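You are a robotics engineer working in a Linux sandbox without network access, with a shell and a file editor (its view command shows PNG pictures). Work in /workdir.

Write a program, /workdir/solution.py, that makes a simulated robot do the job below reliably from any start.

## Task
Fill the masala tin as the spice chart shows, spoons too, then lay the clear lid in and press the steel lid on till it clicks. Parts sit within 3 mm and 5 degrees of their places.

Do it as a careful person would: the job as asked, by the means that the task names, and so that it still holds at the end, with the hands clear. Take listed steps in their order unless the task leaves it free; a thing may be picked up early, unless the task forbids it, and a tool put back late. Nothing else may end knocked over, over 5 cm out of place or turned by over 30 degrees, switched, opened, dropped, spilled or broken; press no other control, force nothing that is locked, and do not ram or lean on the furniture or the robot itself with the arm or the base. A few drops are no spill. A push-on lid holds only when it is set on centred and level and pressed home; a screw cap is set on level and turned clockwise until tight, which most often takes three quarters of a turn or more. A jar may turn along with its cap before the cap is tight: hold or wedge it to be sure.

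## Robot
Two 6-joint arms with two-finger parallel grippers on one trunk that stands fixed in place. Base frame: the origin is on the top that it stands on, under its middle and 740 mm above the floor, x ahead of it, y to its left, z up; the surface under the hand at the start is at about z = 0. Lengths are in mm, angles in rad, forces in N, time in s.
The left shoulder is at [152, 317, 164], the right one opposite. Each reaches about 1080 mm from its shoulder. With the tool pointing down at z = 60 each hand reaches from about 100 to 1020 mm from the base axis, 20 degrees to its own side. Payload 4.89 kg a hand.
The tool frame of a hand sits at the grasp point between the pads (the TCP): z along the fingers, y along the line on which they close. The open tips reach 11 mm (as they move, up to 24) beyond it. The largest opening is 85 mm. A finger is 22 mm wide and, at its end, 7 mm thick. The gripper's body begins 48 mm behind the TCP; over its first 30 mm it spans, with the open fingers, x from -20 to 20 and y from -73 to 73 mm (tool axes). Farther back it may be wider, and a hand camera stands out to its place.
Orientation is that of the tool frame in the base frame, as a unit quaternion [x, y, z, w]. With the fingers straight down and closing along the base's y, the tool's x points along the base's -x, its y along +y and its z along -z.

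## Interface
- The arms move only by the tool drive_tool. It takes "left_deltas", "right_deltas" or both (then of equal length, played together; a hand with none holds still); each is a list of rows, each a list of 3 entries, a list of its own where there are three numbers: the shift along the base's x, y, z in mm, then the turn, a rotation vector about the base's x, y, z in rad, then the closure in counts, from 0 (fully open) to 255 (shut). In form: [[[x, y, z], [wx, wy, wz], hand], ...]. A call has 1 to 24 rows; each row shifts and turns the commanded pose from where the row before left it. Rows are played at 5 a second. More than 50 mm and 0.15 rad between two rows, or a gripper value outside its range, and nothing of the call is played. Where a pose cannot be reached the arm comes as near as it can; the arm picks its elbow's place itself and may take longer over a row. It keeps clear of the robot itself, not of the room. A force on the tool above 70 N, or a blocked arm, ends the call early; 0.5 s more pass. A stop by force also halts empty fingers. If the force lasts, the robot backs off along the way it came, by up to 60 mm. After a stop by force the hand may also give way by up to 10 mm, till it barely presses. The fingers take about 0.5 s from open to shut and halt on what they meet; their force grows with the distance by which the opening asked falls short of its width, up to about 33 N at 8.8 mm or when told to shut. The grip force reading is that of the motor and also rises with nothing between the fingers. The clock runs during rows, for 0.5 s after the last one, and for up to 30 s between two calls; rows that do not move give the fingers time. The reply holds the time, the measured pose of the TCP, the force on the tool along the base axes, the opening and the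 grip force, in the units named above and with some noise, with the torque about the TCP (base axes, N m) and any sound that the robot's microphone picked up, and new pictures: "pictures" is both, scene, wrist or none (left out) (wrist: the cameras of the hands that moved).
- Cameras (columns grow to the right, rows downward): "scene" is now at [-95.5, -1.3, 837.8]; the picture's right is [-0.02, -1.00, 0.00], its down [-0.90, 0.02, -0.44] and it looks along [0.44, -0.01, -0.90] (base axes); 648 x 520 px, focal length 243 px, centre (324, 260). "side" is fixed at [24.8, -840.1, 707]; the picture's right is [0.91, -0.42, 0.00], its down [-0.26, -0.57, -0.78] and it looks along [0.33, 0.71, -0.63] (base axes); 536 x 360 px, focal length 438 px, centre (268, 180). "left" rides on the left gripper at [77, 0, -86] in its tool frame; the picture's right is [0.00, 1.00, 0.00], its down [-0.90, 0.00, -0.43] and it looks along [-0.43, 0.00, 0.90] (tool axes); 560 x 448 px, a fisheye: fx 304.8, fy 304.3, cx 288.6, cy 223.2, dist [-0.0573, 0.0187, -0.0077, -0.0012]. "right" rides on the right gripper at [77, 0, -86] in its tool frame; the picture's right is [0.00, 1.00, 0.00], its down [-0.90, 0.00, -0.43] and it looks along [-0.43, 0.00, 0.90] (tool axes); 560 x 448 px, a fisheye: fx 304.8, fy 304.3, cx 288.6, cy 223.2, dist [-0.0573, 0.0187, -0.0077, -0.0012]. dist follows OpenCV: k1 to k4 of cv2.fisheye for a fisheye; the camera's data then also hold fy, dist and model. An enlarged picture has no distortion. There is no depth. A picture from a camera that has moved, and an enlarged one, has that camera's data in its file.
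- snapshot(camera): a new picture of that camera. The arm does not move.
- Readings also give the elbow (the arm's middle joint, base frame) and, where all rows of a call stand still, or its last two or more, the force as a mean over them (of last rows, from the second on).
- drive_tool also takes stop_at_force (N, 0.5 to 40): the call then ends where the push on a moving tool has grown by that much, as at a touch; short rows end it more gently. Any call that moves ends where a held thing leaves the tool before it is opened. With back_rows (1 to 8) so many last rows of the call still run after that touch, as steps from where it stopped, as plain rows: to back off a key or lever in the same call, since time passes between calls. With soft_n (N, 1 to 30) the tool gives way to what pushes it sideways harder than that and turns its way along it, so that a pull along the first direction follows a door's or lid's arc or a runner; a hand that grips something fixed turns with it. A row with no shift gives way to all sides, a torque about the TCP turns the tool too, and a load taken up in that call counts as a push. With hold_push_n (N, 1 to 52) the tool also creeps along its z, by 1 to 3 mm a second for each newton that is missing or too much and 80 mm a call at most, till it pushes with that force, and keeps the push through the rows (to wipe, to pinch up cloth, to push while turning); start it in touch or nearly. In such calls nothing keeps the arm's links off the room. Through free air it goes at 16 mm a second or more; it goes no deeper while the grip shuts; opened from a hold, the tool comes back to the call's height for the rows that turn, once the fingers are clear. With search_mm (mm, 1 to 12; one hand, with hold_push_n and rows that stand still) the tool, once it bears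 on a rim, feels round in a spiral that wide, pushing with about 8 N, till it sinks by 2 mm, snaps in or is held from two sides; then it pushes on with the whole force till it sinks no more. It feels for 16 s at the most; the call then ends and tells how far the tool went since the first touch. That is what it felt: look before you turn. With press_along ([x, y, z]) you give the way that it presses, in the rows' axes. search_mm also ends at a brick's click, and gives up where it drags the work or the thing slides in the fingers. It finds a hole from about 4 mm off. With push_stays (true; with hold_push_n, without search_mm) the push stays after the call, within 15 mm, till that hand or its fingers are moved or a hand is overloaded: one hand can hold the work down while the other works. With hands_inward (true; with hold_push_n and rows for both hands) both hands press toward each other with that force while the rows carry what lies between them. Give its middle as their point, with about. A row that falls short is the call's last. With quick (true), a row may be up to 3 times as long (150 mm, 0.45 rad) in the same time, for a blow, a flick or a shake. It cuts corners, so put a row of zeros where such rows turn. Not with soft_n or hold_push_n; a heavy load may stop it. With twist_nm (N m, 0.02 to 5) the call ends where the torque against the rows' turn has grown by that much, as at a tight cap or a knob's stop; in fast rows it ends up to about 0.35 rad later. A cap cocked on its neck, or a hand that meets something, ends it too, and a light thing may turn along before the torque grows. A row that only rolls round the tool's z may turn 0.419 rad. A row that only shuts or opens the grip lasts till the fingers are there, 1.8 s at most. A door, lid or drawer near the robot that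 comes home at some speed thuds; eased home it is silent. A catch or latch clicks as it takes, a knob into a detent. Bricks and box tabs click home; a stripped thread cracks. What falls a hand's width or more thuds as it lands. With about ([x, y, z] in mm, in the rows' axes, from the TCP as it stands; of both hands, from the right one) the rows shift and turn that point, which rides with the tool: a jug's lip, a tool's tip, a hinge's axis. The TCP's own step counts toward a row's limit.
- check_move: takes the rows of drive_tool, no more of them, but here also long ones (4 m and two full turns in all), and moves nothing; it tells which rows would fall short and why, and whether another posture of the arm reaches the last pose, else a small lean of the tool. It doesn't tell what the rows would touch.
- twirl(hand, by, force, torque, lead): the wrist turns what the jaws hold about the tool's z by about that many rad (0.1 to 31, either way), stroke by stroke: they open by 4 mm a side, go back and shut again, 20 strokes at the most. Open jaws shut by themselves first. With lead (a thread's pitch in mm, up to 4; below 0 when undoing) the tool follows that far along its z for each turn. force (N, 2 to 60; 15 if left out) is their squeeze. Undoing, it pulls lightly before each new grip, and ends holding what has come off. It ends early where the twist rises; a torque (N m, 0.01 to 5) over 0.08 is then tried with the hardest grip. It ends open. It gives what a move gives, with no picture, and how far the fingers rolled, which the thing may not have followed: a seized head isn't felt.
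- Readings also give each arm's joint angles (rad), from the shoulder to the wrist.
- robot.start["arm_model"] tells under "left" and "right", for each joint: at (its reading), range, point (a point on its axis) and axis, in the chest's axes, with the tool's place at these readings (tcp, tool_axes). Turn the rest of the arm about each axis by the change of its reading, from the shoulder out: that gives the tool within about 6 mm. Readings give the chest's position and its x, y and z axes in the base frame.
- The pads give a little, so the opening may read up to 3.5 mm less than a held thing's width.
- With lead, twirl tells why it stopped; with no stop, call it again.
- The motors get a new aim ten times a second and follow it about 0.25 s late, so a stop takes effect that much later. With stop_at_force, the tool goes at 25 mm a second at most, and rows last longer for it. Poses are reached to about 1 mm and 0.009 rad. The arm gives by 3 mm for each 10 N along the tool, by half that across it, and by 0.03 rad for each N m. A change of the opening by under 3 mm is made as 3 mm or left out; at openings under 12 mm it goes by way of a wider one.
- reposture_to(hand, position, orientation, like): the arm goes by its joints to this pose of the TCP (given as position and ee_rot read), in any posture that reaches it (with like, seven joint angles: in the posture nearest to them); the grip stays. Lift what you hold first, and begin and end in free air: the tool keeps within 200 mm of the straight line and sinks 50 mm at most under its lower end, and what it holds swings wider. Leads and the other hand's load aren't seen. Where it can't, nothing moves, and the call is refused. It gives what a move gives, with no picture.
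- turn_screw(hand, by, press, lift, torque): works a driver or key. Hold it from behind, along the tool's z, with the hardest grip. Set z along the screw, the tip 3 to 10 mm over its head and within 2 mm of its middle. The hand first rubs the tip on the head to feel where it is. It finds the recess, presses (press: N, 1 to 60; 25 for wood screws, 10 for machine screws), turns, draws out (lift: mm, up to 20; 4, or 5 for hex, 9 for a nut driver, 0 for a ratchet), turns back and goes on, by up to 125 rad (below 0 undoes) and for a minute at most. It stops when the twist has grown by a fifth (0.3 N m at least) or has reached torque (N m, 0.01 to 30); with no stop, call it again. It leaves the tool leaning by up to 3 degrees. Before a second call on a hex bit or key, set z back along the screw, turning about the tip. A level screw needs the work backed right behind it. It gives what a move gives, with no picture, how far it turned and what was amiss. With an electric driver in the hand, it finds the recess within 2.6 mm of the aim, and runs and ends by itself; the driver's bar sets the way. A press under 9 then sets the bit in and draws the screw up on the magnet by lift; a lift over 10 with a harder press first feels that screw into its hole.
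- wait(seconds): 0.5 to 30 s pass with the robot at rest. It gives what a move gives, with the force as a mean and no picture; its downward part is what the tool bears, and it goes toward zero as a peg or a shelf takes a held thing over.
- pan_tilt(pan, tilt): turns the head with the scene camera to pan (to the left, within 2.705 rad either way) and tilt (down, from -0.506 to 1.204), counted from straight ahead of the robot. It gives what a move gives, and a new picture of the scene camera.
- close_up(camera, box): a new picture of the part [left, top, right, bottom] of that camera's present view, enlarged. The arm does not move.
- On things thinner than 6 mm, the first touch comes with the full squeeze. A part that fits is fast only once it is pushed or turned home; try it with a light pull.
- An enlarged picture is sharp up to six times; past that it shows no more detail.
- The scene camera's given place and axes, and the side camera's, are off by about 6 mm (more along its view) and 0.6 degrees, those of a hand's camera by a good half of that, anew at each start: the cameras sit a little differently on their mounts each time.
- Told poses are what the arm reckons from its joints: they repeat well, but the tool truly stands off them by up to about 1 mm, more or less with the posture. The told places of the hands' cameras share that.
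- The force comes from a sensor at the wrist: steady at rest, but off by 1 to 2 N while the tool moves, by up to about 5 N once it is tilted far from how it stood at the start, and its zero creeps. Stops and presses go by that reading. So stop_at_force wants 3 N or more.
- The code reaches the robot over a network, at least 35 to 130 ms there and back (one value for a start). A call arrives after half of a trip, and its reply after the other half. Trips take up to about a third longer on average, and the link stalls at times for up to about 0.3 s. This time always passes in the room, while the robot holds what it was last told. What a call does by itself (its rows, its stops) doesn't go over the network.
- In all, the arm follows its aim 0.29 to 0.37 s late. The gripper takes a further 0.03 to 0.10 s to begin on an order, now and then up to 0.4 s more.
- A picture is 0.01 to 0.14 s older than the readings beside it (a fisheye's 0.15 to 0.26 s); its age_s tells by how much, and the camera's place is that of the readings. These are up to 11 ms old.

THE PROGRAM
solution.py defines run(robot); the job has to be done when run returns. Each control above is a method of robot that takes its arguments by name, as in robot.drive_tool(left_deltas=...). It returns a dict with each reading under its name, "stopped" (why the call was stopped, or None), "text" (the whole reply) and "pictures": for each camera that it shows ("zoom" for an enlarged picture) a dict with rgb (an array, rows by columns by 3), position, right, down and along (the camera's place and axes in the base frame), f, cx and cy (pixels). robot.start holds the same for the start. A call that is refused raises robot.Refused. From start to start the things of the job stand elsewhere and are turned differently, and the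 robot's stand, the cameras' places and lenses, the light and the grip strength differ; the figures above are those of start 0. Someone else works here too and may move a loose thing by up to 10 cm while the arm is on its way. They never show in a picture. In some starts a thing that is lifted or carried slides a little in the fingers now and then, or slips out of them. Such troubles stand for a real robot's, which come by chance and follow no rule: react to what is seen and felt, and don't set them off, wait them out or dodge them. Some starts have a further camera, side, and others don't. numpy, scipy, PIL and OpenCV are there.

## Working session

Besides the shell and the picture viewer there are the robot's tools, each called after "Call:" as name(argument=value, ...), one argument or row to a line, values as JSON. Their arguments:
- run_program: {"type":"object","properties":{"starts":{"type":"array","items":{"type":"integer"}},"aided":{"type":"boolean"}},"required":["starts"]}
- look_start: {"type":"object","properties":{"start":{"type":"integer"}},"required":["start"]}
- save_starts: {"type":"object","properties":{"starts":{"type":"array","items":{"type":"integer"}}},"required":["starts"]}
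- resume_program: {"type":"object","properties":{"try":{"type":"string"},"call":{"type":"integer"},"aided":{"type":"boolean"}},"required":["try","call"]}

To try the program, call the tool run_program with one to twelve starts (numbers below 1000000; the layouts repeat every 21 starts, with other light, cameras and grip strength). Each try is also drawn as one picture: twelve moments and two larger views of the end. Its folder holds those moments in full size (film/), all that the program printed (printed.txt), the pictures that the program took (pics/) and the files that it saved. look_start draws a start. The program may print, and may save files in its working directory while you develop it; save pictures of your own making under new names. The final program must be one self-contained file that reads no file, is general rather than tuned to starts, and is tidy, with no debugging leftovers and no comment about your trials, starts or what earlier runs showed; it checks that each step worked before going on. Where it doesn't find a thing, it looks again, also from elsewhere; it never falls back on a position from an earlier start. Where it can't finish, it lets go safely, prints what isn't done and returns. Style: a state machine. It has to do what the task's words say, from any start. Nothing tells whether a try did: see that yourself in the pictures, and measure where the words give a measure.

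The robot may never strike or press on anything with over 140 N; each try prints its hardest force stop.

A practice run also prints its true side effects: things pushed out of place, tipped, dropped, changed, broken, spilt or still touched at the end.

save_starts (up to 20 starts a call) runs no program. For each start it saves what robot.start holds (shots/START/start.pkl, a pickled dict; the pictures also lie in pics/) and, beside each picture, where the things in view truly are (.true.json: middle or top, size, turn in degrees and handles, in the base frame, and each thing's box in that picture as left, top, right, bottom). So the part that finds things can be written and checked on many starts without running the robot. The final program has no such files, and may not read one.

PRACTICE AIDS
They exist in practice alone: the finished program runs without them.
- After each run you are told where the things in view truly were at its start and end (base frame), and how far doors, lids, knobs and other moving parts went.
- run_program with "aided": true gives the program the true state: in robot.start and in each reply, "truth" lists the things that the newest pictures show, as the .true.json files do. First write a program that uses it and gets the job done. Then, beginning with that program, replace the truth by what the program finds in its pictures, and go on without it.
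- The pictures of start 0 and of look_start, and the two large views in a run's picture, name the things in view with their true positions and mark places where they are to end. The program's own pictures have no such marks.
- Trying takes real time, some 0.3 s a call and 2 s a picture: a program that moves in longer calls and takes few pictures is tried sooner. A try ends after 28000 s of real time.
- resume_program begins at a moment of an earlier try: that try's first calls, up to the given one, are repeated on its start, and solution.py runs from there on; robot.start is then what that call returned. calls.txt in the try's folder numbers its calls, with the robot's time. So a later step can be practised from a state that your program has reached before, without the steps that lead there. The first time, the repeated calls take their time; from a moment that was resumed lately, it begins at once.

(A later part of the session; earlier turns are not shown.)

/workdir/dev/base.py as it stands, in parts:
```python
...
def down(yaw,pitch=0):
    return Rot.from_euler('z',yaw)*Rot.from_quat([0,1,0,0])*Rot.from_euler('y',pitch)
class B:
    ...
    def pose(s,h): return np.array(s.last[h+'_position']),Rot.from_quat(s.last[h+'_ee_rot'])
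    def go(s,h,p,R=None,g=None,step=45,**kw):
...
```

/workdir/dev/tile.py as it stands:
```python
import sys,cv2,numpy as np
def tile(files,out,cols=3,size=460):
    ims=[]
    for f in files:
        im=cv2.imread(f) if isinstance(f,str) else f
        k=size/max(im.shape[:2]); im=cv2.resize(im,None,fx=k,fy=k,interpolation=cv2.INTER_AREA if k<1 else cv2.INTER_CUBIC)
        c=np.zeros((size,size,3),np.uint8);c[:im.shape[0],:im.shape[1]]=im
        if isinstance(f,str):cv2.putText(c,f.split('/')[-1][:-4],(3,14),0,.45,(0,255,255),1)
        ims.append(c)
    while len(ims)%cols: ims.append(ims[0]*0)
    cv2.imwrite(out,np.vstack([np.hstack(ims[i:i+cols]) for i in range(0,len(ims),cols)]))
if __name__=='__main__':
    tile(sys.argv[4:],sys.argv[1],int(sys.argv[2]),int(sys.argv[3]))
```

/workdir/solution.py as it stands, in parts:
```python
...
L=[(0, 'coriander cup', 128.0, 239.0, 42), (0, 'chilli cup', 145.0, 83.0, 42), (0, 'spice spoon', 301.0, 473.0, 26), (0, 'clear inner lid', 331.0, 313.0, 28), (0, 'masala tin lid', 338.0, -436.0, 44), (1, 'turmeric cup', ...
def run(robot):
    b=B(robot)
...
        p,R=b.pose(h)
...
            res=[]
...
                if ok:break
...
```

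Call:
run_program(
  starts=[0,105,126,147,168,189,210,231,252,273],
  aided=true,
)

```text
start 0: the program ran to its end; ended at 306 s after 227 calls; force stops 0; side effects: none; picture: runs/011_start0/film.png
truly, at the start (base frame, mm): masala tin middle [300.0, 27.0, 33.0], turned -90.0 degrees; salt cup middle [454.0, -195.0, 20.0], turned -123.0 degrees; turmeric cup middle [288.0, -204.0, 20.0], turned -134.0 degrees; mustard cup middle [506.0, 125.0, 20.0], turned -104.0 degrees; coriander cup middle [128.0, 239.0, 20.0], turned -9.0 degrees; chilli cup middle [145.0, 83.0, 20.0], turned -47.0 degrees; cardamom cup middle [319.0, 175.0, 20.0], turned 91.0 degrees; cumin cup middle [451.0, -62.0, 20.0], turned -159.0 degrees; spice spoon middle [203.0, -96.0, 5.0], turned -8.0 degrees; spice spoon middle [301.0, 473.0, 5.0], turned -162.0 degrees; clear inner lid middle [331.0, 313.0, 9.0], turned -179.0 degrees; masala tin lid middle [338.0, -436.0, 18.0], turned 4.0 degrees; spice chart middle [625.0, -144.0, 133.0], turned -83.0 degrees; masala tin leaflet middle [662.0, 247.0, 133.0], turned -90.0 degrees
truly, at the end (base frame, mm): masala tin middle [300.0, 27.0, 33.0], turned -90.0 degrees; salt cup middle [454.0, -195.0, 20.0], turned -123.0 degrees; turmeric cup middle [274.0, -143.0, 20.0], turned -140.0 degrees; mustard cup middle [506.0, 125.0, 20.0], turned -104.0 degrees; coriander cup middle [128.0, 239.0, 20.0], turned -9.0 degrees; chilli cup middle [145.0, 83.0, 20.0], turned -47.0 degrees; cardamom cup middle [319.0, 175.0, 20.0], turned 91.0 degrees; cumin cup middle [451.0, -62.0, 20.0], turned -159.0 degrees; spice spoon middle [203.0, -96.0, 5.0], turned -8.0 degrees; spice spoon middle [301.0, 473.0, 5.0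], turned -162.0 degrees; clear inner lid middle [331.0, 313.0, 9.0], turned -179.0 degrees; masala tin lid middle [338.0, -436.0, 18.0], turned 4.0 degrees; spice chart middle [625.0, -144.0, 133.0], turned -83.0 degrees
7 moved 110 [ 293. -204.   20.] [ 290. -196.   20.] 156.9
7 moved 85 [ 290. -196.   20.] [ 272. -143.   20.] 158.7
9 [([0, 0, -23], 0, 57.6), ([-1, 1, -23], 0, 57.6), ([0, 0, -34], 0, 57.9), ([-1, 0, -33], 0, 57.9), ([0, 0, -33], 0, 57.9)]

start 105: the program ran to its end; ended at 298 s after 225 calls; force stops 0; side effects: none; picture: runs/011_start105/film.png
truly, at the start (base frame, mm): masala tin middle [300.0, 27.0, 33.0], turned -90.0 degrees; salt cup middle [454.0, -194.0, 20.0], turned -123.0 degrees; turmeric cup middle [288.0, -204.0, 20.0], turned -134.0 degrees; mustard cup middle [505.0, 125.0, 20.0], turned -104.0 degrees; coriander cup middle [128.0, 239.0, 20.0], turned -9.0 degrees; chilli cup middle [145.0, 83.0, 20.0], turned -47.0 degrees; cardamom cup middle [319.0, 175.0, 20.0], turned 91.0 degrees; cumin cup middle [451.0, -61.0, 20.0], turned -159.0 degrees; spice spoon middle [203.0, -96.0, 5.0], turned -8.0 degrees; spice spoon middle [300.0, 473.0, 5.0], turned -162.0 degrees; clear inner lid middle [331.0, 313.0, 9.0], turned -179.0 degrees; masala tin lid middle [338.0, -436.0, 18.0], turned 4.0 degrees; spice chart middle [625.0, -144.0, 133.0], turned -83.0 degrees; masala tin leaflet middle [662.0, 248.0, 133.0], turned -90.0 degrees
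truly, at the end (base frame, mm): masala tin middle [300.0, 27.0, 33.0], turned -90.0 degrees; salt cup middle [454.0, -194.0, 20.0], turned -123.0 degrees; turmeric cup middle [293.0, -202.0, 20.0], turned -133.0 degrees; mustard cup middle [505.0, 125.0, 20.0], turned -104.0 degrees; coriander cup middle [128.0, 239.0, 20.0], turned -9.0 degrees; chilli cup middle [145.0, 83.0, 20.0], turned -47.0 degrees; cardamom cup middle [319.0, 175.0, 20.0], turned 91.0 degrees; cumin cup middle [451.0, -61.0, 20.0], turned -159.0 degrees; spice spoon middle [203.0, -96.0, 5.0], turned -8.0 degrees; spice spoon middle [300.0, 473.0, 5.0], turned -162.0 degrees; clear inner lid middle [331.0, 313.0, 9.0], turned -179.0 degrees; masala tin lid middle [338.0, -436.0, 18.0], turned 4.0 degrees; spice chart middle [625.0, -144.0, 133.0], turned -83.0 degrees

start 126: the program ran to its end; ended at 302 s after 225 calls; force stops 0; side effects: none; picture: runs/011_start126/film.png
truly, at the start (base frame, mm): masala tin middle [300.0, 27.0, 33.0], turned -90.0 degrees; salt cup middle [454.0, -195.0, 20.0], turned -123.0 degrees; turmeric cup middle [288.0, -204.0, 20.0], turned -134.0 degrees; mustard cup middle [506.0, 125.0, 20.0], turned -104.0 degrees; coriander cup middle [128.0, 239.0, 20.0], turned -9.0 degrees; chilli cup middle [145.0, 83.0, 20.0], turned -47.0 degrees; cardamom cup middle [319.0, 175.0, 20.0], turned 91.0 degrees; cumin cup middle [451.0, -62.0, 20.0], turned -159.0 degrees; spice spoon middle [203.0, -96.0, 5.0], turned -8.0 degrees; spice spoon middle [301.0, 473.0, 5.0], turned -162.0 degrees; clear inner lid middle [331.0, 313.0, 9.0], turned -179.0 degrees; masala tin lid middle [338.0, -436.0, 18.0], turned 4.0 degrees; spice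 chart middle [625.0, -144.0, 133.0], turned -83.0 degrees; masala tin leaflet middle [662.0, 247.0, 133.0], turned -90.0 degrees
truly, at the end (base frame, mm): masala tin middle [300.0, 27.0, 33.0], turned -90.0 degrees; salt cup middle [454.0, -195.0, 20.0], turned -123.0 degrees; turmeric cup middle [296.0, -202.0, 20.0], turned -133.0 degrees; mustard cup middle [506.0, 125.0, 20.0], turned -104.0 degrees; coriander cup middle [128.0, 239.0, 20.0], turned -9.0 degrees; chilli cup middle [145.0, 83.0, 20.0], turned -47.0 degrees; cardamom cup middle [319.0, 175.0, 20.0], turned 91.0 degrees; cumin cup middle [451.0, -62.0, 20.0], turned -159.0 degrees; spice spoon middle [203.0, -96.0, 5.0], turned -8.0 degrees; spice spoon middle [301.0, 473.0, 5.0], turned -162.0 degrees; clear inner lid middle [331.0, 313.0, 9.0], turned -179.0 degrees; masala tin lid middle [338.0, -436.0, 18.0], turned 4.0 degrees; spice chart middle [625.0, -144.0, 133.0], turned -83.0 degrees; masala tin leaflet middle [662.0, 247.0, 133.0], turned -90.0 degrees

start 147: the program ran to its end; ended at 246 s after 200 calls; force stops 0; side effects: none; picture: runs/011_start147/film.png
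truly, at the start (base frame, mm): masala tin middle [300.0, 27.0, 33.0], turned -90.0 degrees; salt cup middle [454.0, -195.0, 20.0], turned -123.0 degrees; turmeric cup middle [288.0, -204.0, 20.0], turned -134.0 degrees; mustard cup middle [506.0, 125.0, 20.0], turned -104.0 degrees; coriander cup middle [128.0, 239.0, 20.0], turned -9.0 degrees; chilli cup middle [145.0, 83.0, 20.0], turned -47.0 degrees; cardamom cup middle [319.0, 175.0, 20.0], turned 91.0 degrees; cumin cup middle [451.0, -62.0, 20.0], turned -159.0 degrees; spice spoon middle [203.0, -96.0, 5.0], turned -8.0 degrees; spice spoon middle [301.0, 473.0, 5.0], turned -162.0 degrees; clear inner lid middle [331.0, 313.0, 9.0], turned -179.0 degrees; masala tin lid middle [338.0, -436.0, 18.0], turned 4.0 degrees; masala tin leaflet middle [662.0, 247.0, 133.0], turned -90.0 degrees; spice chart middle [625.0, -144.0, 133.0], turned -83.0 degrees
truly, at the end (base frame, mm): masala tin middle [300.0, 27.0, 33.0], turned -90.0 degrees; salt cup middle [454.0, -195.0, 20.0], turned -123.0 degrees; turmeric cup middle [233.0, -294.0, 20.0], turned -131.0 degrees; mustard cup middle [506.0, 125.0, 20.0], turned -104.0 degrees; coriander cup middle [128.0, 239.0, 20.0], turned -9.0 degrees; chilli cup middle [145.0, 83.0, 20.0], turned -47.0 degrees; cardamom cup middle [319.0, 175.0, 20.0], turned 91.0 degrees; cumin cup middle [451.0, -62.0, 20.0], turned -159.0 degrees; spice spoon middle [203.0, -96.0, 5.0], turned -8.0 degrees; spice spoon middle [301.0, 473.0, 5.0], turned -162.0 degrees; clear inner lid middle [331.0, 313.0, 9.0], turned -179.0 degrees; masala tin lid middle [338.0, -436.0, 18.0], turned 4.0 degrees; masala tin leaflet middle [662.0, 247.0, 133.0], turned -90.0 degrees; spice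 chart middle [625.0, -144.0, 133.0], turned -83.0 degrees
0 moved 85 [ 288. -204.   20.] [ 255. -252.   20.] 6.4
0 moved 65 [ 255. -252.   20.] [ 233. -283.   20.] 8.5
0 [([-5, -17, -44], 0, 0.0), ([-5, -17, -44], 0, 0.0), ([-5, -17, -45], 0, 0.0), ([61, -160, -104], 0, 0.0), ([0, -11, -106], 0, 0.0)]
1 moved 200 [ 233. -283.   20.] [ 233. -294.   20.] 22.8
1 [([-1, 0, -96], 0, 0.0), ([-1, 0, -96], 0, 0.0), ([1, 0, -105], 0, 0.0), ([60, -150, -105], 0, 0.0), ([0, 0, -105], 0, 0.0)]
2 [([0, 0, -96], 0, 0.0), ([0, 0, -96], 0, 0.0), ([0, 0, -106], 0, 0.0), ([60, -150, -104], 0, 0.0), ([0, 0, -105], 0, 0.0)]
3 [([0, 0, -96], 0, 0.0), ([0, 0, -96], 0, 0.0), ([0, 0, -105], 0, 0.0), ([60, -150, -105], 0, 0.0), ([0, 0, -105], 0, 0.0)]
4 [([0, 0, -95], 0, 0.0), ([0, 0, -95], 0, 0.0), ([0, 0, -105], 0, 0.0), ([61, -150, -105], 0, 0.0), ([0, 0, -105], 0, 0.0)]
5 [([-1, 0, -96], 0, 0.0), ([-1, 0, -96], 0, 0.0), ([0, 0, -104], 0, 0.0), ([61, -150, -105], 0, 0.0), ([0, -1, -105], 0, 0.0)]
6 [([0, 0, -98], 0, 0.0), ([0, 0, -98], 0, 0.0), ([-1, 0, -105], 0, 0.0), ([61, -150, -105], 0, 0.0), ([0, 1, -105], 0, 0.0)]
7 [([0, 0, -100], 0, 0.0), ([0, 0, -100], 0, 0.0), ([-1, 0, -105], 0, 0.0), ([61, -150, -105], 0, 0.0), ([0, 0, -105], 0, 0.0)]
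8 [([0, 0, -98], 0, 0.0), ([0, 0, -98], 0, 0.0), ([0, -1, -105], 0, 0.0), ([60, -150, -105], 0, 0.0), ([0, 0, -105], 0, 0.0)]
9 [([0, 0, -94], 0, 0.0), ([0, 0, -94], 0, 0.0), ([0, 0, -105], 0, 0.0), ([60, -150, -105], 0, 0.0), ([0, 0, -104], 0, 0.0)]
10 [([0, 0, -93], 0, 0.0), ([0, 0, -93], 0, 0.0), ([0, 0, -105], 0, 0.0), ([60, -150, -106], 0, 0.0), ([1, 0, -104], 0, 0.0)]
11 [([0, 0, -95], 0, 0.0), ([0, 0, -95], 0, 0.0), ([0, 0, -105], 0, 0.0), ([60, -150, -104], 0, 0.0), ([1, -1, -106], 0, 0.0)]
12 [([0, 0, -94], 0, 0.0), ([0, 0, -94], 0, 0.0), ([1, 0, -105], 0, 0.0), ([60, -150, -105], 0, 0.0), ([0, -1, -106], 0, 0.0)]
13 [([0, 0, -98], 0, 0.0), ([0, 0, -98], 0, 0.0), ([0, 0, -105], 0, 0.0), ([61, -150, -105], 0, 0.0), ([0, 1, -104], 0, 0.0)]

start 168: the program ran to its end; ended at 288 s after 225 calls; force stops 0; side effects: none; picture: runs/011_start168/film.png
truly, at the start (base frame, mm): masala tin middle [300.0, 27.0, 33.0], turned -90.0 degrees; salt cup middle [454.0, -195.0, 20.0], turned -123.0 degrees; turmeric cup middle [288.0, -204.0, 20.0], turned -134.0 degrees; mustard cup middle [506.0, 125.0, 20.0], turned -104.0 degrees; coriander cup middle [128.0, 239.0, 20.0], turned -9.0 degrees; chilli cup middle [145.0, 83.0, 20.0], turned -47.0 degrees; cardamom cup middle [319.0, 175.0, 20.0], turned 91.0 degrees; cumin cup middle [451.0, -62.0, 20.0], turned -159.0 degrees; spice spoon middle [203.0, -96.0, 5.0], turned -8.0 degrees; spice spoon middle [301.0, 473.0, 5.0], turned -162.0 degrees; clear inner lid middle [331.0, 313.0, 9.0], turned -179.0 degrees; masala tin lid middle [338.0, -436.0, 18.0], turned 4.0 degrees; spice chart middle [625.0, -144.0, 133.0], turned -83.0 degrees; masala tin leaflet middle [662.0, 247.0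, 133.0], turned -90.0 degrees
truly, at the end (base frame, mm): masala tin middle [300.0, 27.0, 33.0], turned -90.0 degrees; salt cup middle [454.0, -195.0, 20.0], turned -123.0 degrees; turmeric cup middle [296.0, -202.0, 20.0], turned -133.0 degrees; mustard cup middle [506.0, 125.0, 20.0], turned -104.0 degrees; coriander cup middle [128.0, 239.0, 20.0], turned -9.0 degrees; chilli cup middle [145.0, 83.0, 20.0], turned -47.0 degrees; cardamom cup middle [319.0, 175.0, 20.0], turned 91.0 degrees; cumin cup middle [451.0, -62.0, 20.0], turned -159.0 degrees; spice spoon middle [203.0, -96.0, 5.0], turned -8.0 degrees; spice spoon middle [301.0, 473.0, 5.0], turned -162.0 degrees; clear inner lid middle [331.0, 313.0, 9.0], turned -179.0 degrees; masala tin lid middle [338.0, -436.0, 18.0], turned 4.0 degrees; spice chart middle [625.0, -144.0, 133.0], turned -83.0 degrees; masala tin leaflet middle [662.0, 247.0, 133.0], turned -90.0 degrees

start 189: the program ran to its end; ended at 307 s after 226 calls; force stops 0; side effects: none; picture: runs/011_start189/film.png
truly, at the start (base frame, mm): masala tin middle [300.0, 27.0, 33.0], turned -90.0 degrees; salt cup middle [454.0, -195.0, 20.0], turned -123.0 degrees; turmeric cup middle [288.0, -204.0, 20.0], turned -134.0 degrees; mustard cup middle [506.0, 125.0, 20.0], turned -104.0 degrees; coriander cup middle [128.0, 239.0, 20.0], turned -9.0 degrees; chilli cup middle [145.0, 83.0, 20.0], turned -47.0 degrees; cardamom cup middle [319.0, 175.0, 20.0], turned 91.0 degrees; cumin cup middle [451.0, -62.0, 20.0], turned -159.0 degrees; spice spoon middle [203.0, -96.0, 5.0], turned -8.0 degrees; spice spoon middle [301.0, 473.0, 5.0], turned -162.0 degrees; clear inner lid middle [331.0, 313.0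, 9.0], turned -179.0 degrees; masala tin lid middle [338.0, -436.0, 18.0], turned 4.0 degrees; spice chart middle [625.0, -144.0, 133.0], turned -83.0 degrees; masala tin leaflet middle [662.0, 247.0, 133.0], turned -90.0 degrees
truly, at the end (base frame, mm): masala tin middle [300.0, 27.0, 33.0], turned -90.0 degrees; salt cup middle [454.0, -195.0, 20.0], turned -123.0 degrees; turmeric cup middle [357.0, -252.0, 20.0], turned -132.0 degrees; mustard cup middle [506.0, 125.0, 20.0], turned -104.0 degrees; coriander cup middle [128.0, 239.0, 20.0], turned -9.0 degrees; chilli cup middle [145.0, 83.0, 20.0], turned -47.0 degrees; cardamom cup middle [319.0, 175.0, 20.0], turned 91.0 degrees; cumin cup middle [451.0, -62.0, 20.0], turned -159.0 degrees; spice spoon middle [203.0, -96.0, 5.0], turned -8.0 degrees; spice spoon middle [301.0, 473.0, 5.0], turned -162.0 degrees; clear inner lid middle [331.0, 313.0, 9.0], turned -179.0 degrees; masala tin lid middle [338.0, -436.0, 18.0], turned 4.0 degrees; spice chart middle [625.0, -144.0, 133.0], turned -83.0 degrees; masala tin leaflet middle [662.0, 247.0, 133.0], turned -90.0 degrees
9 moved 85 [ 294. -206.   20.] [ 354. -252.   20.] 201.9

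start 210: the program ran to its end; ended at 310 s after 225 calls; force stops 0; side effects: none; picture: runs/011_start210/film.png
truly, at the start (base frame, mm): masala tin middle [300.0, 27.0, 33.0], turned -90.0 degrees; salt cup middle [454.0, -195.0, 20.0], turned -123.0 degrees; turmeric cup middle [288.0, -204.0, 20.0], turned -134.0 degrees; mustard cup middle [506.0, 125.0, 20.0], turned -104.0 degrees; coriander cup middle [128.0, 239.0, 20.0], turned -9.0 degrees; chilli cup middle [145.0, 83.0, 20.0], turned -47.0 degrees; cardamom cup middle [319.0, 175.0, 20.0], turned 91.0 degrees; cumin cup middle [451.0, -62.0, 20.0], turned -159.0 degrees; spice spoon middle [203.0, -96.0, 5.0], turned -8.0 degrees; spice spoon middle [301.0, 473.0, 5.0], turned -162.0 degrees; clear inner lid middle [331.0, 313.0, 9.0], turned -179.0 degrees; masala tin lid middle [338.0, -436.0, 18.0], turned 4.0 degrees; masala tin leaflet middle [662.0, 247.0, 133.0], turned -90.0 degrees; spice chart middle [625.0, -144.0, 133.0], turned -83.0 degrees
truly, at the end (base frame, mm): masala tin middle [300.0, 27.0, 33.0], turned -90.0 degrees; salt cup middle [454.0, -195.0, 20.0], turned -123.0 degrees; turmeric cup middle [294.0, -203.0, 20.0], turned -134.0 degrees; mustard cup middle [506.0, 125.0, 20.0], turned -104.0 degrees; coriander cup middle [128.0, 239.0, 20.0], turned -9.0 degrees; chilli cup middle [145.0, 83.0, 20.0], turned -47.0 degrees; cardamom cup middle [319.0, 175.0, 20.0], turned 91.0 degrees; cumin cup middle [451.0, -62.0, 20.0], turned -159.0 degrees; spice spoon middle [203.0, -96.0, 5.0], turned -8.0 degrees; spice spoon middle [301.0, 473.0, 5.0], turned -162.0 degrees; clear inner lid middle [331.0, 313.0, 9.0], turned -179.0 degrees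; masala tin lid middle [338.0, -436.0, 18.0], turned 4.0 degrees; spice chart middle [625.0, -144.0, 133.0], turned -83.0 degrees; masala tin leaflet middle [662.0, 247.0, 133.0], turned -90.0 degrees

start 231: the program ran to its end; ended at 301 s after 225 calls; force stops 0; side effects: none; picture: runs/011_start231/film.png
truly, at the start (base frame, mm): masala tin middle [300.0, 27.0, 33.0], turned -90.0 degrees; salt cup middle [454.0, -195.0, 20.0], turned -123.0 degrees; turmeric cup middle [288.0, -204.0, 20.0], turned -134.0 degrees; mustard cup middle [506.0, 125.0, 20.0], turned -104.0 degrees; coriander cup middle [128.0, 239.0, 20.0], turned -9.0 degrees; chilli cup middle [145.0, 83.0, 20.0], turned -47.0 degrees; cardamom cup middle [319.0, 175.0, 20.0], turned 91.0 degrees; cumin cup middle [451.0, -62.0, 20.0], turned -159.0 degrees; spice spoon middle [203.0, -96.0, 5.0], turned -8.0 degrees; spice spoon middle [301.0, 473.0, 5.0], turned -162.0 degrees; clear inner lid middle [331.0, 313.0, 9.0], turned -179.0 degrees; masala tin lid middle [338.0, -436.0, 18.0], turned 4.0 degrees; spice chart middle [625.0, -144.0, 133.0], turned -83.0 degrees; masala tin leaflet middle [662.0, 247.0, 133.0], turned -90.0 degrees
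truly, at the end (base frame, mm): masala tin middle [300.0, 27.0, 33.0], turned -90.0 degrees; salt cup middle [454.0, -195.0, 20.0], turned -123.0 degrees; turmeric cup middle [294.0, -202.0, 20.0], turned -133.0 degrees; mustard cup middle [506.0, 125.0, 20.0], turned -104.0 degrees; coriander cup middle [128.0, 239.0, 20.0], turned -9.0 degrees; chilli cup middle [145.0, 83.0, 20.0], turned -47.0 degrees; cardamom cup middle [319.0, 175.0, 20.0], turned 91.0 degrees; cumin cup middle [451.0, -62.0, 20.0], turned -159.0 degrees; spice spoon middle [203.0, -96.0, 5.0], turned -8.0 degrees; spice spoon middle [301.0, 473.0, 5.0], turned -162.0 degrees; clear inner lid middle [331.0, 313.0, 9.0], turned -179.0 degrees; masala tin lid middle [338.0, -436.0, 18.0], turned 4.0 degrees; spice chart middle [625.0, -144.0, 133.0], turned -83.0 degrees; masala tin leaflet middle [662.0, 247.0, 133.0], turned -90.0 degrees

start 252: the program ran to its end; ended at 293 s after 223 calls; force stops 0; side effects: none; picture: runs/011_start252/film.png
truly, at the start (base frame, mm): masala tin middle [300.0, 27.0, 33.0], turned -90.0 degrees; salt cup middle [454.0, -195.0, 20.0], turned -123.0 degrees; turmeric cup middle [288.0, -204.0, 20.0], turned -134.0 degrees; mustard cup middle [506.0, 125.0, 20.0], turned -104.0 degrees; coriander cup middle [128.0, 239.0, 20.0], turned -9.0 degrees; chilli cup middle [145.0, 83.0, 20.0], turned -47.0 degrees; cardamom cup middle [319.0, 175.0, 20.0], turned 91.0 degrees; cumin cup middle [451.0, -62.0, 20.0], turned -159.0 degrees; spice spoon middle [203.0, -96.0, 5.0], turned -8.0 degrees; spice spoon middle [301.0, 473.0, 5.0], turned -162.0 degrees; clear inner lid middle [331.0, 313.0, 9.0], turned -179.0 degrees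; masala tin lid middle [338.0, -436.0, 18.0], turned 4.0 degrees; spice chart middle [625.0, -144.0, 133.0], turned -83.0 degrees; masala tin leaflet middle [662.0, 247.0, 133.0], turned -90.0 degrees
truly, at the end (base frame, mm): masala tin middle [300.0, 27.0, 33.0], turned -90.0 degrees; salt cup middle [454.0, -195.0, 20.0], turned -123.0 degrees; turmeric cup middle [150.0, -29.0, 20.0], turned -178.0 degrees; mustard cup middle [506.0, 125.0, 20.0], turned -104.0 degrees; coriander cup middle [128.0, 239.0, 20.0], turned -9.0 degrees; chilli cup middle [145.0, 83.0, 20.0], turned -47.0 degrees; cardamom cup middle [319.0, 175.0, 20.0], turned 91.0 degrees; cumin cup middle [451.0, -62.0, 20.0], turned -159.0 degrees; spice spoon middle [203.0, -96.0, 5.0], turned -8.0 degrees; spice spoon middle [301.0, 473.0, 5.0], turned -162.0 degrees; clear inner lid middle [331.0, 313.0, 9.0], turned -179.0 degrees; masala tin lid middle [338.0, -436.0, 18.0], turned 4.0 degrees; masala tin leaflet middle [662.0, 247.0, 133.0], turned -90.0 degrees
STOP stopped in row 5 (right hand): the held thing left the tool; the commanded pose is now the measured one
9 [([0, 0, -23], 0, 57.8), ([0, 0, -23], 0, 57.8), ([1, 0, -22], 0, 57.8), ([5, -39, -105], 0, 0.0), ([-33, 56, -105], 0, 0.0)]
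10 moved 200 [ 296. -202.   20.] [ 263. -146.   20.] 209.6
10 [([0, 0, -22], 0, 56.8), ([0, 0, -22], 0, 56.8), ([0, 0, -23], 0, 56.8), ([0, 0, -23], 0, 56.8), ([0, 0, -17], 1, 56.4)]
STOP stopped in row 7 (right hand): the held thing left the tool; the commanded pose is now the measured one
12 [([0, 0, -23], 0, 56.4), ([0, 0, -23], 0, 56.4), ([1, 0, -24], 0, 56.4), ([-53, -34, -105], 0, 0.0), ([-112, 116, -105], 0, 0.0)]
13 moved 200 [ 263. -146.   20.] [150. -30.  20.] 272.1

start 273: the program ran to its end; ended at 302 s after 227 calls; force stops 0; side effects: none; picture: runs/011_start273/film.png
truly, at the start (base frame, mm): masala tin middle [300.0, 27.0, 33.0], turned -90.0 degrees; salt cup middle [454.0, -194.0, 20.0], turned -123.0 degrees; turmeric cup middle [288.0, -204.0, 20.0], turned -134.0 degrees; mustard cup middle [505.0, 125.0, 20.0], turned -104.0 degrees; coriander cup middle [128.0, 239.0, 20.0], turned -9.0 degrees; chilli cup middle [145.0, 83.0, 20.0], turned -47.0 degrees; cardamom cup middle [319.0, 175.0, 20.0], turned 91.0 degrees; cumin cup middle [451.0, -61.0, 20.0], turned -159.0 degrees; spice spoon middle [203.0, -96.0, 5.0], turned -8.0 degrees; spice spoon middle [300.0, 473.0, 5.0], turned -162.0 degrees; clear inner lid middle [331.0, 313.0, 9.0], turned -179.0 degrees; masala tin lid middle [338.0, -436.0, 18.0], turned 4.0 degrees; masala tin leaflet middle [662.0, 248.0, 133.0], turned -90.0 degrees; spice chart middle [625.0, -144.0, 133.0], turned -83.0 degrees
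truly, at the end (base frame, mm): masala tin middle [300.0, 27.0, 33.0], turned -90.0 degrees; salt cup middle [454.0, -194.0, 20.0], turned -123.0 degrees; turmeric cup middle [296.0, -136.0, 20.0], turned -124.0 degrees; mustard cup middle [505.0, 125.0, 20.0], turned -104.0 degrees; coriander cup middle [128.0, 239.0, 20.0], turned -9.0 degrees; chilli cup middle [145.0, 83.0, 20.0], turned -47.0 degrees; cardamom cup middle [319.0, 175.0, 20.0], turned 91.0 degrees; cumin cup middle [451.0, -61.0, 20.0], turned -159.0 degrees; spice spoon middle [203.0, -96.0, 5.0], turned -8.0 degrees; spice spoon middle [300.0, 473.0, 5.0], turned -162.0 degrees; clear inner lid middle [331.0, 313.0, 9.0], turned -179.0 degrees; masala tin lid middle [338.0, -436.0, 18.0], turned 4.0 degrees; spice chart middle [625.0, -144.0, 133.0], turned -83.0 degrees; masala tin leaflet middle [662.0, 248.0, 133.0], turned -90.0 degrees
10 moved 85 [ 294. -204.   20.] [ 294. -156.   20.] 218.8
10 moved 65 [ 294. -156.   20.] [ 294. -137.   20.] 220.8
10 [([0, 0, -23], 0, 56.8), ([-1, 0, -23], 0, 56.8), ([0, 0, -23], 0, 56.8), ([0, 0, -16], 0, 56.3), ([0, 0, -16], 0, 56.3)]
```

```bash
cd /workdir; cat > dev/things.py <<'E'
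import json,glob
def things(s):
    T={}
    for f in glob.glob(f'/workdir/shots/{s}/pics/*.true.json'):
        for t in json.load(open(f))['things']:
            T[(t['name'],tuple(t['centre']))]=t
    return list(T.values())
E
python3 - <<'E'
import sys;sys.path.insert(0,'dev')
from things import things
import numpy as np
L=[]
for s in range(21):
    for t in things(s):
        if 'chart' in t['name'] or 'leaflet' in t['name'] or t['name']=='masala tin':continue
        x,y,_=t['centre']
        if np.hypot(x-60,y-420)<300 or np.hypot(x-60,y+420)<300 or np.hypot(x,y)<170:
            z={'cup':42,'oon':26,'lid':28}[t['name'][-3:]]+(16 if t['name']=='masala tin lid' else 0)
            L.append((s,t['name'],x,y,z))
print(len(L))
src=open('dev/base.py').read()+'L='+repr(L)+'''
def run(robot):
    b=B(robot)
    for h,o,sg in(('right','left',1),('left','right',-1)):
        b.go(o,b.pose(o)[0]*[1,1,0]+[0,0,420]);b.go(o,[330,sg*560,450],down(0))
        b.go(h,[350,-sg*50,420],down(0));b.go(h,[350,-sg*50,250],down(0))
        print('##',h,b.last[o+'_joint angles'],b.last[h+'_joint angles'])
        p,R=b.pose(h)
        for s,n,x,y,z in L:
            res=[]
            for yaw in (0,1.57,-1.57,2.6*sg):
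                r=robot.check_move(**{h+'_deltas':[[[0,0,0],[0,0,yaw],30],[[x-p[0],y-p[1],200-p[2]],[0,0,0],30],[[0,0,z-200],[0,0,0],30]]})
                ok='every row' in r['text']
                res.append((yaw,ok,r['text']))
                if ok:break
            print(h,s,n,x,y,'OK %.1f'%yaw if ok else 'NO '+res[0][2][28:])
'''
open('solution.py','w').write(src)
E
```

```text
87
```

Call:
run_program(
  starts=[0],
  aided=true,
)

```text
start 0: the program ran to its end; ended at 63 s after 530 calls; force stops 0; side effects: none; picture: runs/012_start0/film.png
truly, at the start (base frame, mm): masala tin middle [300.0, 27.0, 33.0], turned -90.0 degrees; salt cup middle [454.0, -195.0, 20.0], turned -123.0 degrees; turmeric cup middle [288.0, -204.0, 20.0], turned -134.0 degrees; mustard cup middle [506.0, 125.0, 20.0], turned -104.0 degrees; coriander cup middle [128.0, 239.0, 20.0], turned -9.0 degrees; chilli cup middle [145.0, 83.0, 20.0], turned -47.0 degrees; cardamom cup middle [319.0, 175.0, 20.0], turned 91.0 degrees; cumin cup middle [451.0, -62.0, 20.0], turned -159.0 degrees; spice spoon middle [203.0, -96.0, 5.0], turned -8.0 degrees; spice spoon middle [301.0, 473.0, 5.0], turned -162.0 degrees; clear inner lid middle [331.0, 313.0, 9.0], turned -179.0 degrees; masala tin lid middle [338.0, -436.0, 18.0], turned 4.0 degrees; spice chart middle [625.0, -144.0, 133.0], turned -83.0 degrees; masala tin leaflet middle [662.0, 247.0, 133.0], turned -90.0 degrees
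truly, at the end (base frame, mm): masala tin middle [300.0, 27.0, 33.0], turned -90.0 degrees; salt cup middle [454.0, -195.0, 20.0], turned -123.0 degrees; turmeric cup middle [288.0, -204.0, 20.0], turned -134.0 degrees; mustard cup middle [506.0, 125.0, 20.0], turned -104.0 degrees; coriander cup middle [128.0, 239.0, 20.0], turned -9.0 degrees; chilli cup middle [145.0, 83.0, 20.0], turned -47.0 degrees; cardamom cup middle [319.0, 175.0, 20.0], turned 91.0 degrees; cumin cup middle [451.0, -62.0, 20.0], turned -159.0 degrees; spice spoon middle [203.0, -96.0, 5.0], turned -8.0 degrees; spice spoon middle [301.0, 473.0, 5.0], turned -162.0 degrees; clear inner lid middle [331.0, 313.0, 9.0], turned -179.0 degrees; masala tin lid middle [338.0, -436.0, 18.0], turned 4.0 degrees; spice chart middle [625.0, -144.0, 133.0], turned -83.0 degrees; masala tin leaflet middle [662.0, 247.0, 133.0], turned -90.0 degrees
base axes)
left 16 masala tin lid 304.0 -522.0 NO row 2, 3 (row 2: joint 3 at its end (1 is at the shoulder); short by 103.0 mm and 0.0 rad; no clear posture reaches the last pose from here)
left 17 turmeric cup 92.0 -34.0 OK 0.0
left 17 coriander cup 183.0 200.0 OK 0.0
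left 17 spice spoon 303.0 333.0 OK 0.0
left 17 clear inner lid 324.0 539.0 OK 0.0
left 17 masala tin lid 153.0 -253.0 NO row 2, 3 (row 2: the arm would meet the other arm; short by 98.0 mm and 0.0 rad; no clear posture reaches the last pose from here)
left 18 salt cup 119.0 56.0 OK 0.0
left 18 coriander cup 246.0 327.0 NO row 3 (row 3: the arm would meet the robot's body; short by 85.0 mm and 0.0 rad; no clear posture reaches the last pose from here; it does with the tool turned by [0.0, 0.262, 0.0] rad about the base axes)
left 18 chilli cup 114.0 157.0 OK 0.0
left 18 clear inner lid 270.0 516.0 NO row 3 (row 3: the arm would meet the robot's body; short by 19.0 mm and 0.0 rad; no clear posture reaches the last pose from here; it does with the tool turned by [-0.262, 0.0, 0.0] rad about the base axes)
left 18 masala tin lid 234.0 -251.0 NO row 2, 3 (row 2: the arm would meet the other arm; short by 33.0 mm and 0.0 rad; no clear posture reaches the last pose from here; it does with the tool turned by [-0.367, 0.367, 0.0] rad about the base axes)
left 19 salt cup 60.0 106.0 OK 0.0
left 19 coriander cup 180.0 285.0 NO row 3 (row 3: the arm would meet the robot's body; short by 116.0 mm and 0.0 rad; no clear posture reaches the last pose from here; it does with the tool turned by [0.0, 0.524, 0.0] rad about the base axes)
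left 19 clear inner lid 224.0 536.0 NO row 2, 3 (row 2: the arm would meet the robot's body; short by 132.0 mm and 0.0 rad; no clear posture reaches the last pose from here; it does with the tool turned by [-0.262, 0.0, 0.0] rad about the base axes)
left 19 masala tin lid 171.0 -190.0 NO row 2, 3 (row 2: the arm would meet the other arm; short by 50.0 mm and 0.0 rad; another posture of the arm reaches the last pose)
left 20 turmeric cup 70.0 -145.0 NO row 2, 3 (row 2: the arm would meet the other arm; short by 108.0 mm and 0.0 rad; another posture of the arm reaches the last pose)
left 20 clear inner lid 151.0 177.0 OK 0.0
left 20 masala tin lid 297.0 -448.0 NO row 2, 3 (row 2: joint 3 at its end (1 is at the shoulder); short by 21.0 mm and 0.0 rad; no clear posture reaches the last pose from here; it does with the tool turned by [-0.367, 0.367, 0.0] rad about the base axes)
```

```bash
cd /workdir; python3 - <<'E'
import re,numpy as np
D={}
for l in open('runs/012_start0/printed.txt'):
    if l.startswith('##'):print(l.strip());continue
    m=re.match(r'(\w+) (\d+) (.*?) (-?[\d.]+) (-?[\d.]+) (OK|NO) (.*)',l)
    if m:D.setdefault((int(m[2]),m[3],float(m[4]),float(m[5])),{})[m[1]]=(m[6],m[7])
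def sh(t):
    t=t.replace('the arm would meet ','').replace('no clear posture reaches the last pose from here','nopost').replace('it does with the tool turned by','lean').replace(' rad about the base axes','').replace(' and 0.0 rad','').replace('another posture of the arm reaches the last pose','OTHERPOSTURE').replace(' (1 is at the shoulder)','')
    return re.sub(r'^row [\d, ]+\(','',t)
ok=[]
for k,v in D.items():
    r=min(np.hypot(k[2]-60,k[3]-420),np.hypot(k[2]-60,k[3]+420))
    near='left' if k[3]>0 else 'right'
    if v[near][0]=='OK': ok.append((round(r),near[0],v[near][1]))
    if all(x[0]=='NO' for x in v.values()):
        print(k,round(r));print('    near:',sh(v[near][1]));print('    far :',sh(v['left' if near=='right' else 'right'][1]))
print(sorted(ok)[:25])
E
```

```text
## right [-0.934, -0.459, 0.0, 1.646, 1.18, 1.569, -0.929] [0.618, -0.07, 0.0, 1.885, 1.815, 1.571, 0.618]
## left [-0.935, -0.466, 0.0, 1.651, 1.185, 1.571, -0.935] [0.614, -0.07, 0.0, 1.888, 1.82, 1.567, 0.618]
(0, 'coriander cup', 128.0, 239.0) 193
    near: row 3: the robot's body; short by 100.0 mm; nopost; lean [0.192, 0.192, 0.0])
    far :  row 2, 3 (row 2: the other arm; short by 119.0 mm; nopost; lean [0.367, -0.367, 0.0])
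(0, 'spice spoon', 301.0, 473.0) 247
    near: row 3: the robot's body; short by 4.0 mm; nopost; lean [-0.262, 0.0, 0.0])
    far :  row 2, 3 (row 2: joint 3 at its end; short by 50.0 mm; nopost)
(1, 'chilli cup', 214.0, 345.0) 171
    near: row 3: the robot's body; short by 153.0 mm; nopost; lean [0.0, 0.524, 0.0])
    far :  row 2, 3 (row 2: the other arm; short by 127.0 mm; nopost)
(1, 'masala tin lid', 90.0, -210.0) 212
    near:  row 3 (row 3: the robot's body; short by 20.0 mm; nopost; lean [-0.262, 0.0, 0.0])
    far : row 2: the other arm; short by 136.0 mm; nopost; lean [-0.262, 0.0, 0.0])
(2, 'coriander cup', 109.0, 280.0) 148
    near: row 2: the robot's body; short by 18.0 mm; nopost)
    far :  row 2, 3 (row 2: the other arm; short by 160.0 mm; nopost)
(3, 'coriander cup', 180.0, 245.0) 212
    near: row 3: the robot's body; short by 78.0 mm; nopost; lean [0.192, 0.192, 0.0])
    far :  row 2, 3 (row 2: the other arm; short by 72.0 mm; nopost)
(4, 'cardamom cup', 84.0, -262.0) 160
    near:  row 2, 3 (row 2: the robot's body; short by 14.0 mm; nopost; lean [-0.524, 0.0, 0.0])
    far : row 2: the other arm; short by 175.0 mm; nopost; lean [-0.192, -0.192, 0.0])
(4, 'masala tin lid', 272.0, -481.0) 221
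    near:  row 3 (row 3: the robot's body; short by 13.0 mm; nopost; lean [-0.192, 0.192, 0.0])
    far : row 2: joint 3 at its end; short by 50.0 mm; nopost)
(5, 'salt cup', 157.0, -217.0) 225
    near:  row 3 (row 3: the robot's body; short by 11.0 mm; nopost; lean [-0.262, 0.0, 0.0])
    far : row 2: the other arm; short by 79.0 mm; nopost; lean [-0.524, 0.0, 0.0])
(5, 'clear inner lid', 290.0, 345.0) 242
    near: row 3: the robot's body; short by 9.0 mm; nopost; lean [-0.192, 0.192, 0.0])
    far :  row 3 (row 3: the other arm; short by 164.0 mm; nopost; lean [0.0, 0.524, 0.0])
(6, 'turmeric cup', 173.0, -221.0) 229
    near:  row 3 (row 3: the robot's body; short by 7.0 mm; nopost; lean [-0.262, 0.0, 0.0])
    far : row 2: the other arm; short by 60.0 mm; nopost; lean [-0.524, 0.0, 0.0])
(7, 'cardamom cup', 203.0, 281.0) 199
    near: row 3: the robot's body; short by 99.0 mm; nopost; lean [0.192, 0.192, 0.0])
    far :  row 2, 3 (row 2: the other arm; short by 81.0 mm; nopost)
(7, 'clear inner lid', 261.0, 479.0) 209
    near: row 3: the robot's body; short by 38.0 mm; nopost; lean [-0.262, 0.0, 0.0])
    far :  row 2, 3 (row 2: joint 3 at its end; short by 48.0 mm; nopost; lean [0.367, 0.367, 0.0])
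(7, 'masala tin lid', 193.0, -239.0) 225
    near:  row 3 (row 3: the robot's body; short by 33.0 mm; nopost; lean [-0.262, 0.0, 0.0])
    far : row 2: the other arm; short by 61.0 mm; nopost)
(8, 'chilli cup', 131.0, 291.0) 147
    near: row 2: the robot's body; short by 12.0 mm; nopost)
    far :  row 2, 3 (row 2: the other arm; short by 140.0 mm; nopost)
(8, 'masala tin lid', 46.0, -204.0) 216
    near:  row 3 (row 3: the robot's body; short by 16.0 mm; nopost; lean [-0.262, 0.0, 0.0])
    far : row 2: the other arm; short by 167.0 mm; OTHERPOSTURE)
(9, 'chilli cup', 150.0, 269.0) 176
    near: row 3: the robot's body; short by 120.0 mm; nopost; lean [0.367, 0.367, 0.0])
    far :  row 2, 3 (row 2: the other arm; short by 108.0 mm; nopost)
(9, 'clear inner lid', 254.0, 419.0) 194
    near: row 2: the robot's body; short by 12.0 mm; OTHERPOSTURE)
    far :  row 2, 3 (row 2: the other arm; short by 24.0 mm; nopost)
(9, 'masala tin lid', 154.0, -241.0) 202
    near:  row 3 (row 3: the robot's body; short by 89.0 mm; nopost; lean [-0.262, 0.0, 0.0])
    far : row 2: the other arm; short by 93.0 mm; nopost)
(10, 'mustard cup', 30.0, 263.0) 160
    near: row 2: the robot's body; short by 39.0 mm; nopost; lean [0.262, 0.0, 0.0])
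    far :  row 2, 3 (row 2: the other arm; short by 219.0 mm; nopost; lean [0.262, 0.0, 0.0])
(10, 'spice spoon', 153.0, 323.0) 134
    near: row 2: the robot's body; short by 29.0 mm; nopost)
    far :  row 2, 3 (row 2: the other arm; short by 147.0 mm; nopost)
(11, 'salt cup', 72.0, -249.0) 171
    near:  row 2, 3 (row 2: the robot's body; short by 6.0 mm; nopost; lean [-0.262, 0.0, 0.0])
    far : row 2: the other arm; short by 177.0 mm; nopost; lean [-0.262, 0.0, 0.0])
(11, 'spice spoon', 44.0, 223.0) 198
    near: row 3: the robot's body; short by 111.0 mm; OTHERPOSTURE)
    far :  row 2, 3 (row 2: the other arm; short by 182.0 mm; OTHERPOSTURE)
(11, 'clear inner lid', 252.0, 396.0) 193
    near: row 3: the robot's body; short by 91.0 mm; nopost; lean [-0.192, 0.192, 0.0])
    far :  row 2, 3 (row 2: the other arm; short by 30.0 mm; nopost)
(12, 'mustard cup', 261.0, 375.0) 206
    near: row 3: the robot's body; short by 70.0 mm; nopost; lean [-0.192, 0.192, 0.0])
    far :  row 3 (row 3: the other arm; short by 153.0 mm; nopost)
(12, 'chilli cup', 58.0, 283.0) 137
    near: row 2: the robot's body; short by 47.0 mm; nopost)
    far :  row 2, 3 (row 2: the other arm; short by 209.0 mm; nopost)
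(13, 'salt cup', 134.0, -209.0) 224
    near:  row 3 (row 3: the robot's body; short by 12.0 mm; nopost; lean [-0.262, 0.0, 0.0])
    far : row 2: the other arm; short by 99.0 mm; nopost; lean [-0.262, 0.0, 0.0])
(13, 'clear inner lid', 59.0, 174.0) 246
    near: row 3: the robot's body; short by 7.0 mm; nopost; lean [-0.262, 0.0, 0.0])
    far :  row 2, 3 (row 2: the other arm; short by 137.0 mm; OTHERPOSTURE)
(14, 'masala tin lid', 140.0, -224.0) 212
    near:  row 3 (row 3: the robot's body; short by 52.0 mm; nopost; lean [-0.262, 0.0, 0.0])
    far : row 2: the other arm; short by 101.0 mm; nopost; lean [-0.524, 0.0, 0.0])
(15, 'mustard cup', 178.0, 329.0) 149
    near: row 2: the robot's body; short by 18.0 mm; nopost; lean [0.367, 0.367, 0.0])
    far :  row 2, 3 (row 2: the other arm; short by 134.0 mm; nopost)
(15, 'coriander cup', 100.0, 215.0) 209
    near: row 3: the robot's body; short by 26.0 mm; nopost; lean [0.192, 0.192, 0.0])
    far :  row 2, 3 (row 2: the other arm; short by 132.0 mm; nopost; lean [0.192, 0.192, 0.0])
(15, 'spice spoon', 273.0, 302.0) 244
    near: row 3: the robot's body; short by 10.0 mm; nopost; lean [-0.192, 0.192, 0.0])
    far :  row 2, 3 (row 2: the other arm; short by 11.0 mm; nopost; lean [0.367, 0.367, 0.0])
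(15, 'clear inner lid', 217.0, 477.0) 167
    near: row 2: the robot's body; short by 87.0 mm; nopost; lean [-0.367, 0.367, 0.0])
    far :  row 2, 3 (row 2: the other arm; short by 215.0 mm; nopost)
(16, 'clear inner lid', 111.0, 218.0) 208
    near: row 3: the robot's body; short by 56.0 mm; nopost; lean [0.192, 0.192, 0.0])
    far :  row 2, 3 (row 2: the other arm; short by 124.0 mm; nopost; lean [0.192, 0.192, 0.0])
(17, 'masala tin lid', 153.0, -253.0) 191
    near:  row 3 (row 3: the robot's body; short by 104.0 mm; nopost; lean [-0.262, 0.0, 0.0])
    far : row 2: the other arm; short by 98.0 mm; nopost)
(18, 'coriander cup', 246.0, 327.0) 208
    near: row 3: the robot's body; short by 85.0 mm; nopost; lean [0.0, 0.262, 0.0])
    far :  row 2, 3 (row 2: the other arm; short by 85.0 mm; nopost)
(18, 'clear inner lid', 270.0, 516.0) 231
    near: row 3: the robot's body; short by 19.0 mm; nopost; lean [-0.262, 0.0, 0.0])
    far :  row 2, 3 (row 2: joint 3 at its end; short by 89.0 mm; nopost)
(19, 'coriander cup', 180.0, 285.0) 181
    near: row 3: the robot's body; short by 116.0 mm; nopost; lean [0.0, 0.524, 0.0])
    far :  row 2, 3 (row 2: the other arm; short by 102.0 mm; nopost)
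(19, 'clear inner lid', 224.0, 536.0) 201
    near: row 2: the robot's body; short by 132.0 mm; nopost; lean [-0.262, 0.0, 0.0])
    far :  row 2, 3 (row 2: the other arm; short by 155.0 mm; nopost)
[(236, 'r', '0.0'), (237, 'r', '0.0'), (239, 'r', '0.0'), (243, 'r', '0.0'), (245, 'r', '0.0'), (245, 'r', '0.0'), (251, 'l', '0.0'), (252, 'l', '0.0'), (252, 'l', '0.0'), (253, 'r', '0.0'), (254, 'l', '0.0'), (255, 'r', '0.0'), (258, 'l', '0.0'), (259, 'l', '0.0'), (262, 'l', '0.0'), (263, 'r', '0.0'), (264, 'r', '0.0'), (266, 'l', '0.0'), (268, 'l', '0.0'), (269, 'l', '0.0'), (271, 'l', '0.0'), (271, 'l', '0.0'), (273, 'l', '0.0'), (275, 'r', '0.0'), (278, 'r', '0.0')]
```

```bash
cd /workdir; cat > dev/room.py <<'E'
import sys;sys.path.insert(0,'dev')
from things import things
import numpy as np,cv2,pickle
from tile import tile
def project(p,P):
    d=P-p['position']
    x,y,z=d@p['right'],d@p['down'],d@p['along']
    if p.get('model')=='fisheye':
        r=np.hypot(x,y)+1e-9;t=np.arctan2(r,z);k=p['dist']
        td=t*(1+k[0]*t**2+k[1]*t**4+k[2]*t**6+k[3]*t**8)
        bad=t>1.2
        return np.where(bad,-9,p['cx']+p['f']*td*x/r),p['cy']+p['fy']*td*y/r
    return np.where(z>1,p['cx']+p['f']*x/z,-9),p['cy']+p['f']*y/z
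ims=[]
for s in (0,1,4,11,13,16,12,18,6):
    st=pickle.load(open(f'shots/{s}/start.pkl','rb'))
    xs=np.arange(1200,-600,-4.);ys=np.arange(1000,-1000,-4.)
    X,Y=np.meshgrid(xs,ys,indexing='ij');P=np.dstack([X,Y,0*X])
    u,v=project(st['pictures']['scene'],P)
    im=cv2.remap(st['pictures']['scene']['rgb'][...,::-1].copy(),u.astype('f'),v.astype('f'),1)
    im=np.clip(im*1.4,0,255).astype('u1')
    for x in range(-400,1200,200):cv2.line(im,(0,int((1200-x)/4)),(500,int((1200-x)/4)),(0,0,255) if x==0 else (90,90,160),1)
    for y in range(-800,1000,200):cv2.line(im,(int((1000-y)/4),0),(int((1000-y)/4),450),(0,0,255) if y==0 else (90,90,160),1)
    cv2.putText(im,str(s),(5,20),0,.7,(0,255,255),2);ims.append(im)
tile(ims,'v/t.png',3,500)
E
python3 dev/room.py
```

```text
(no output)
```

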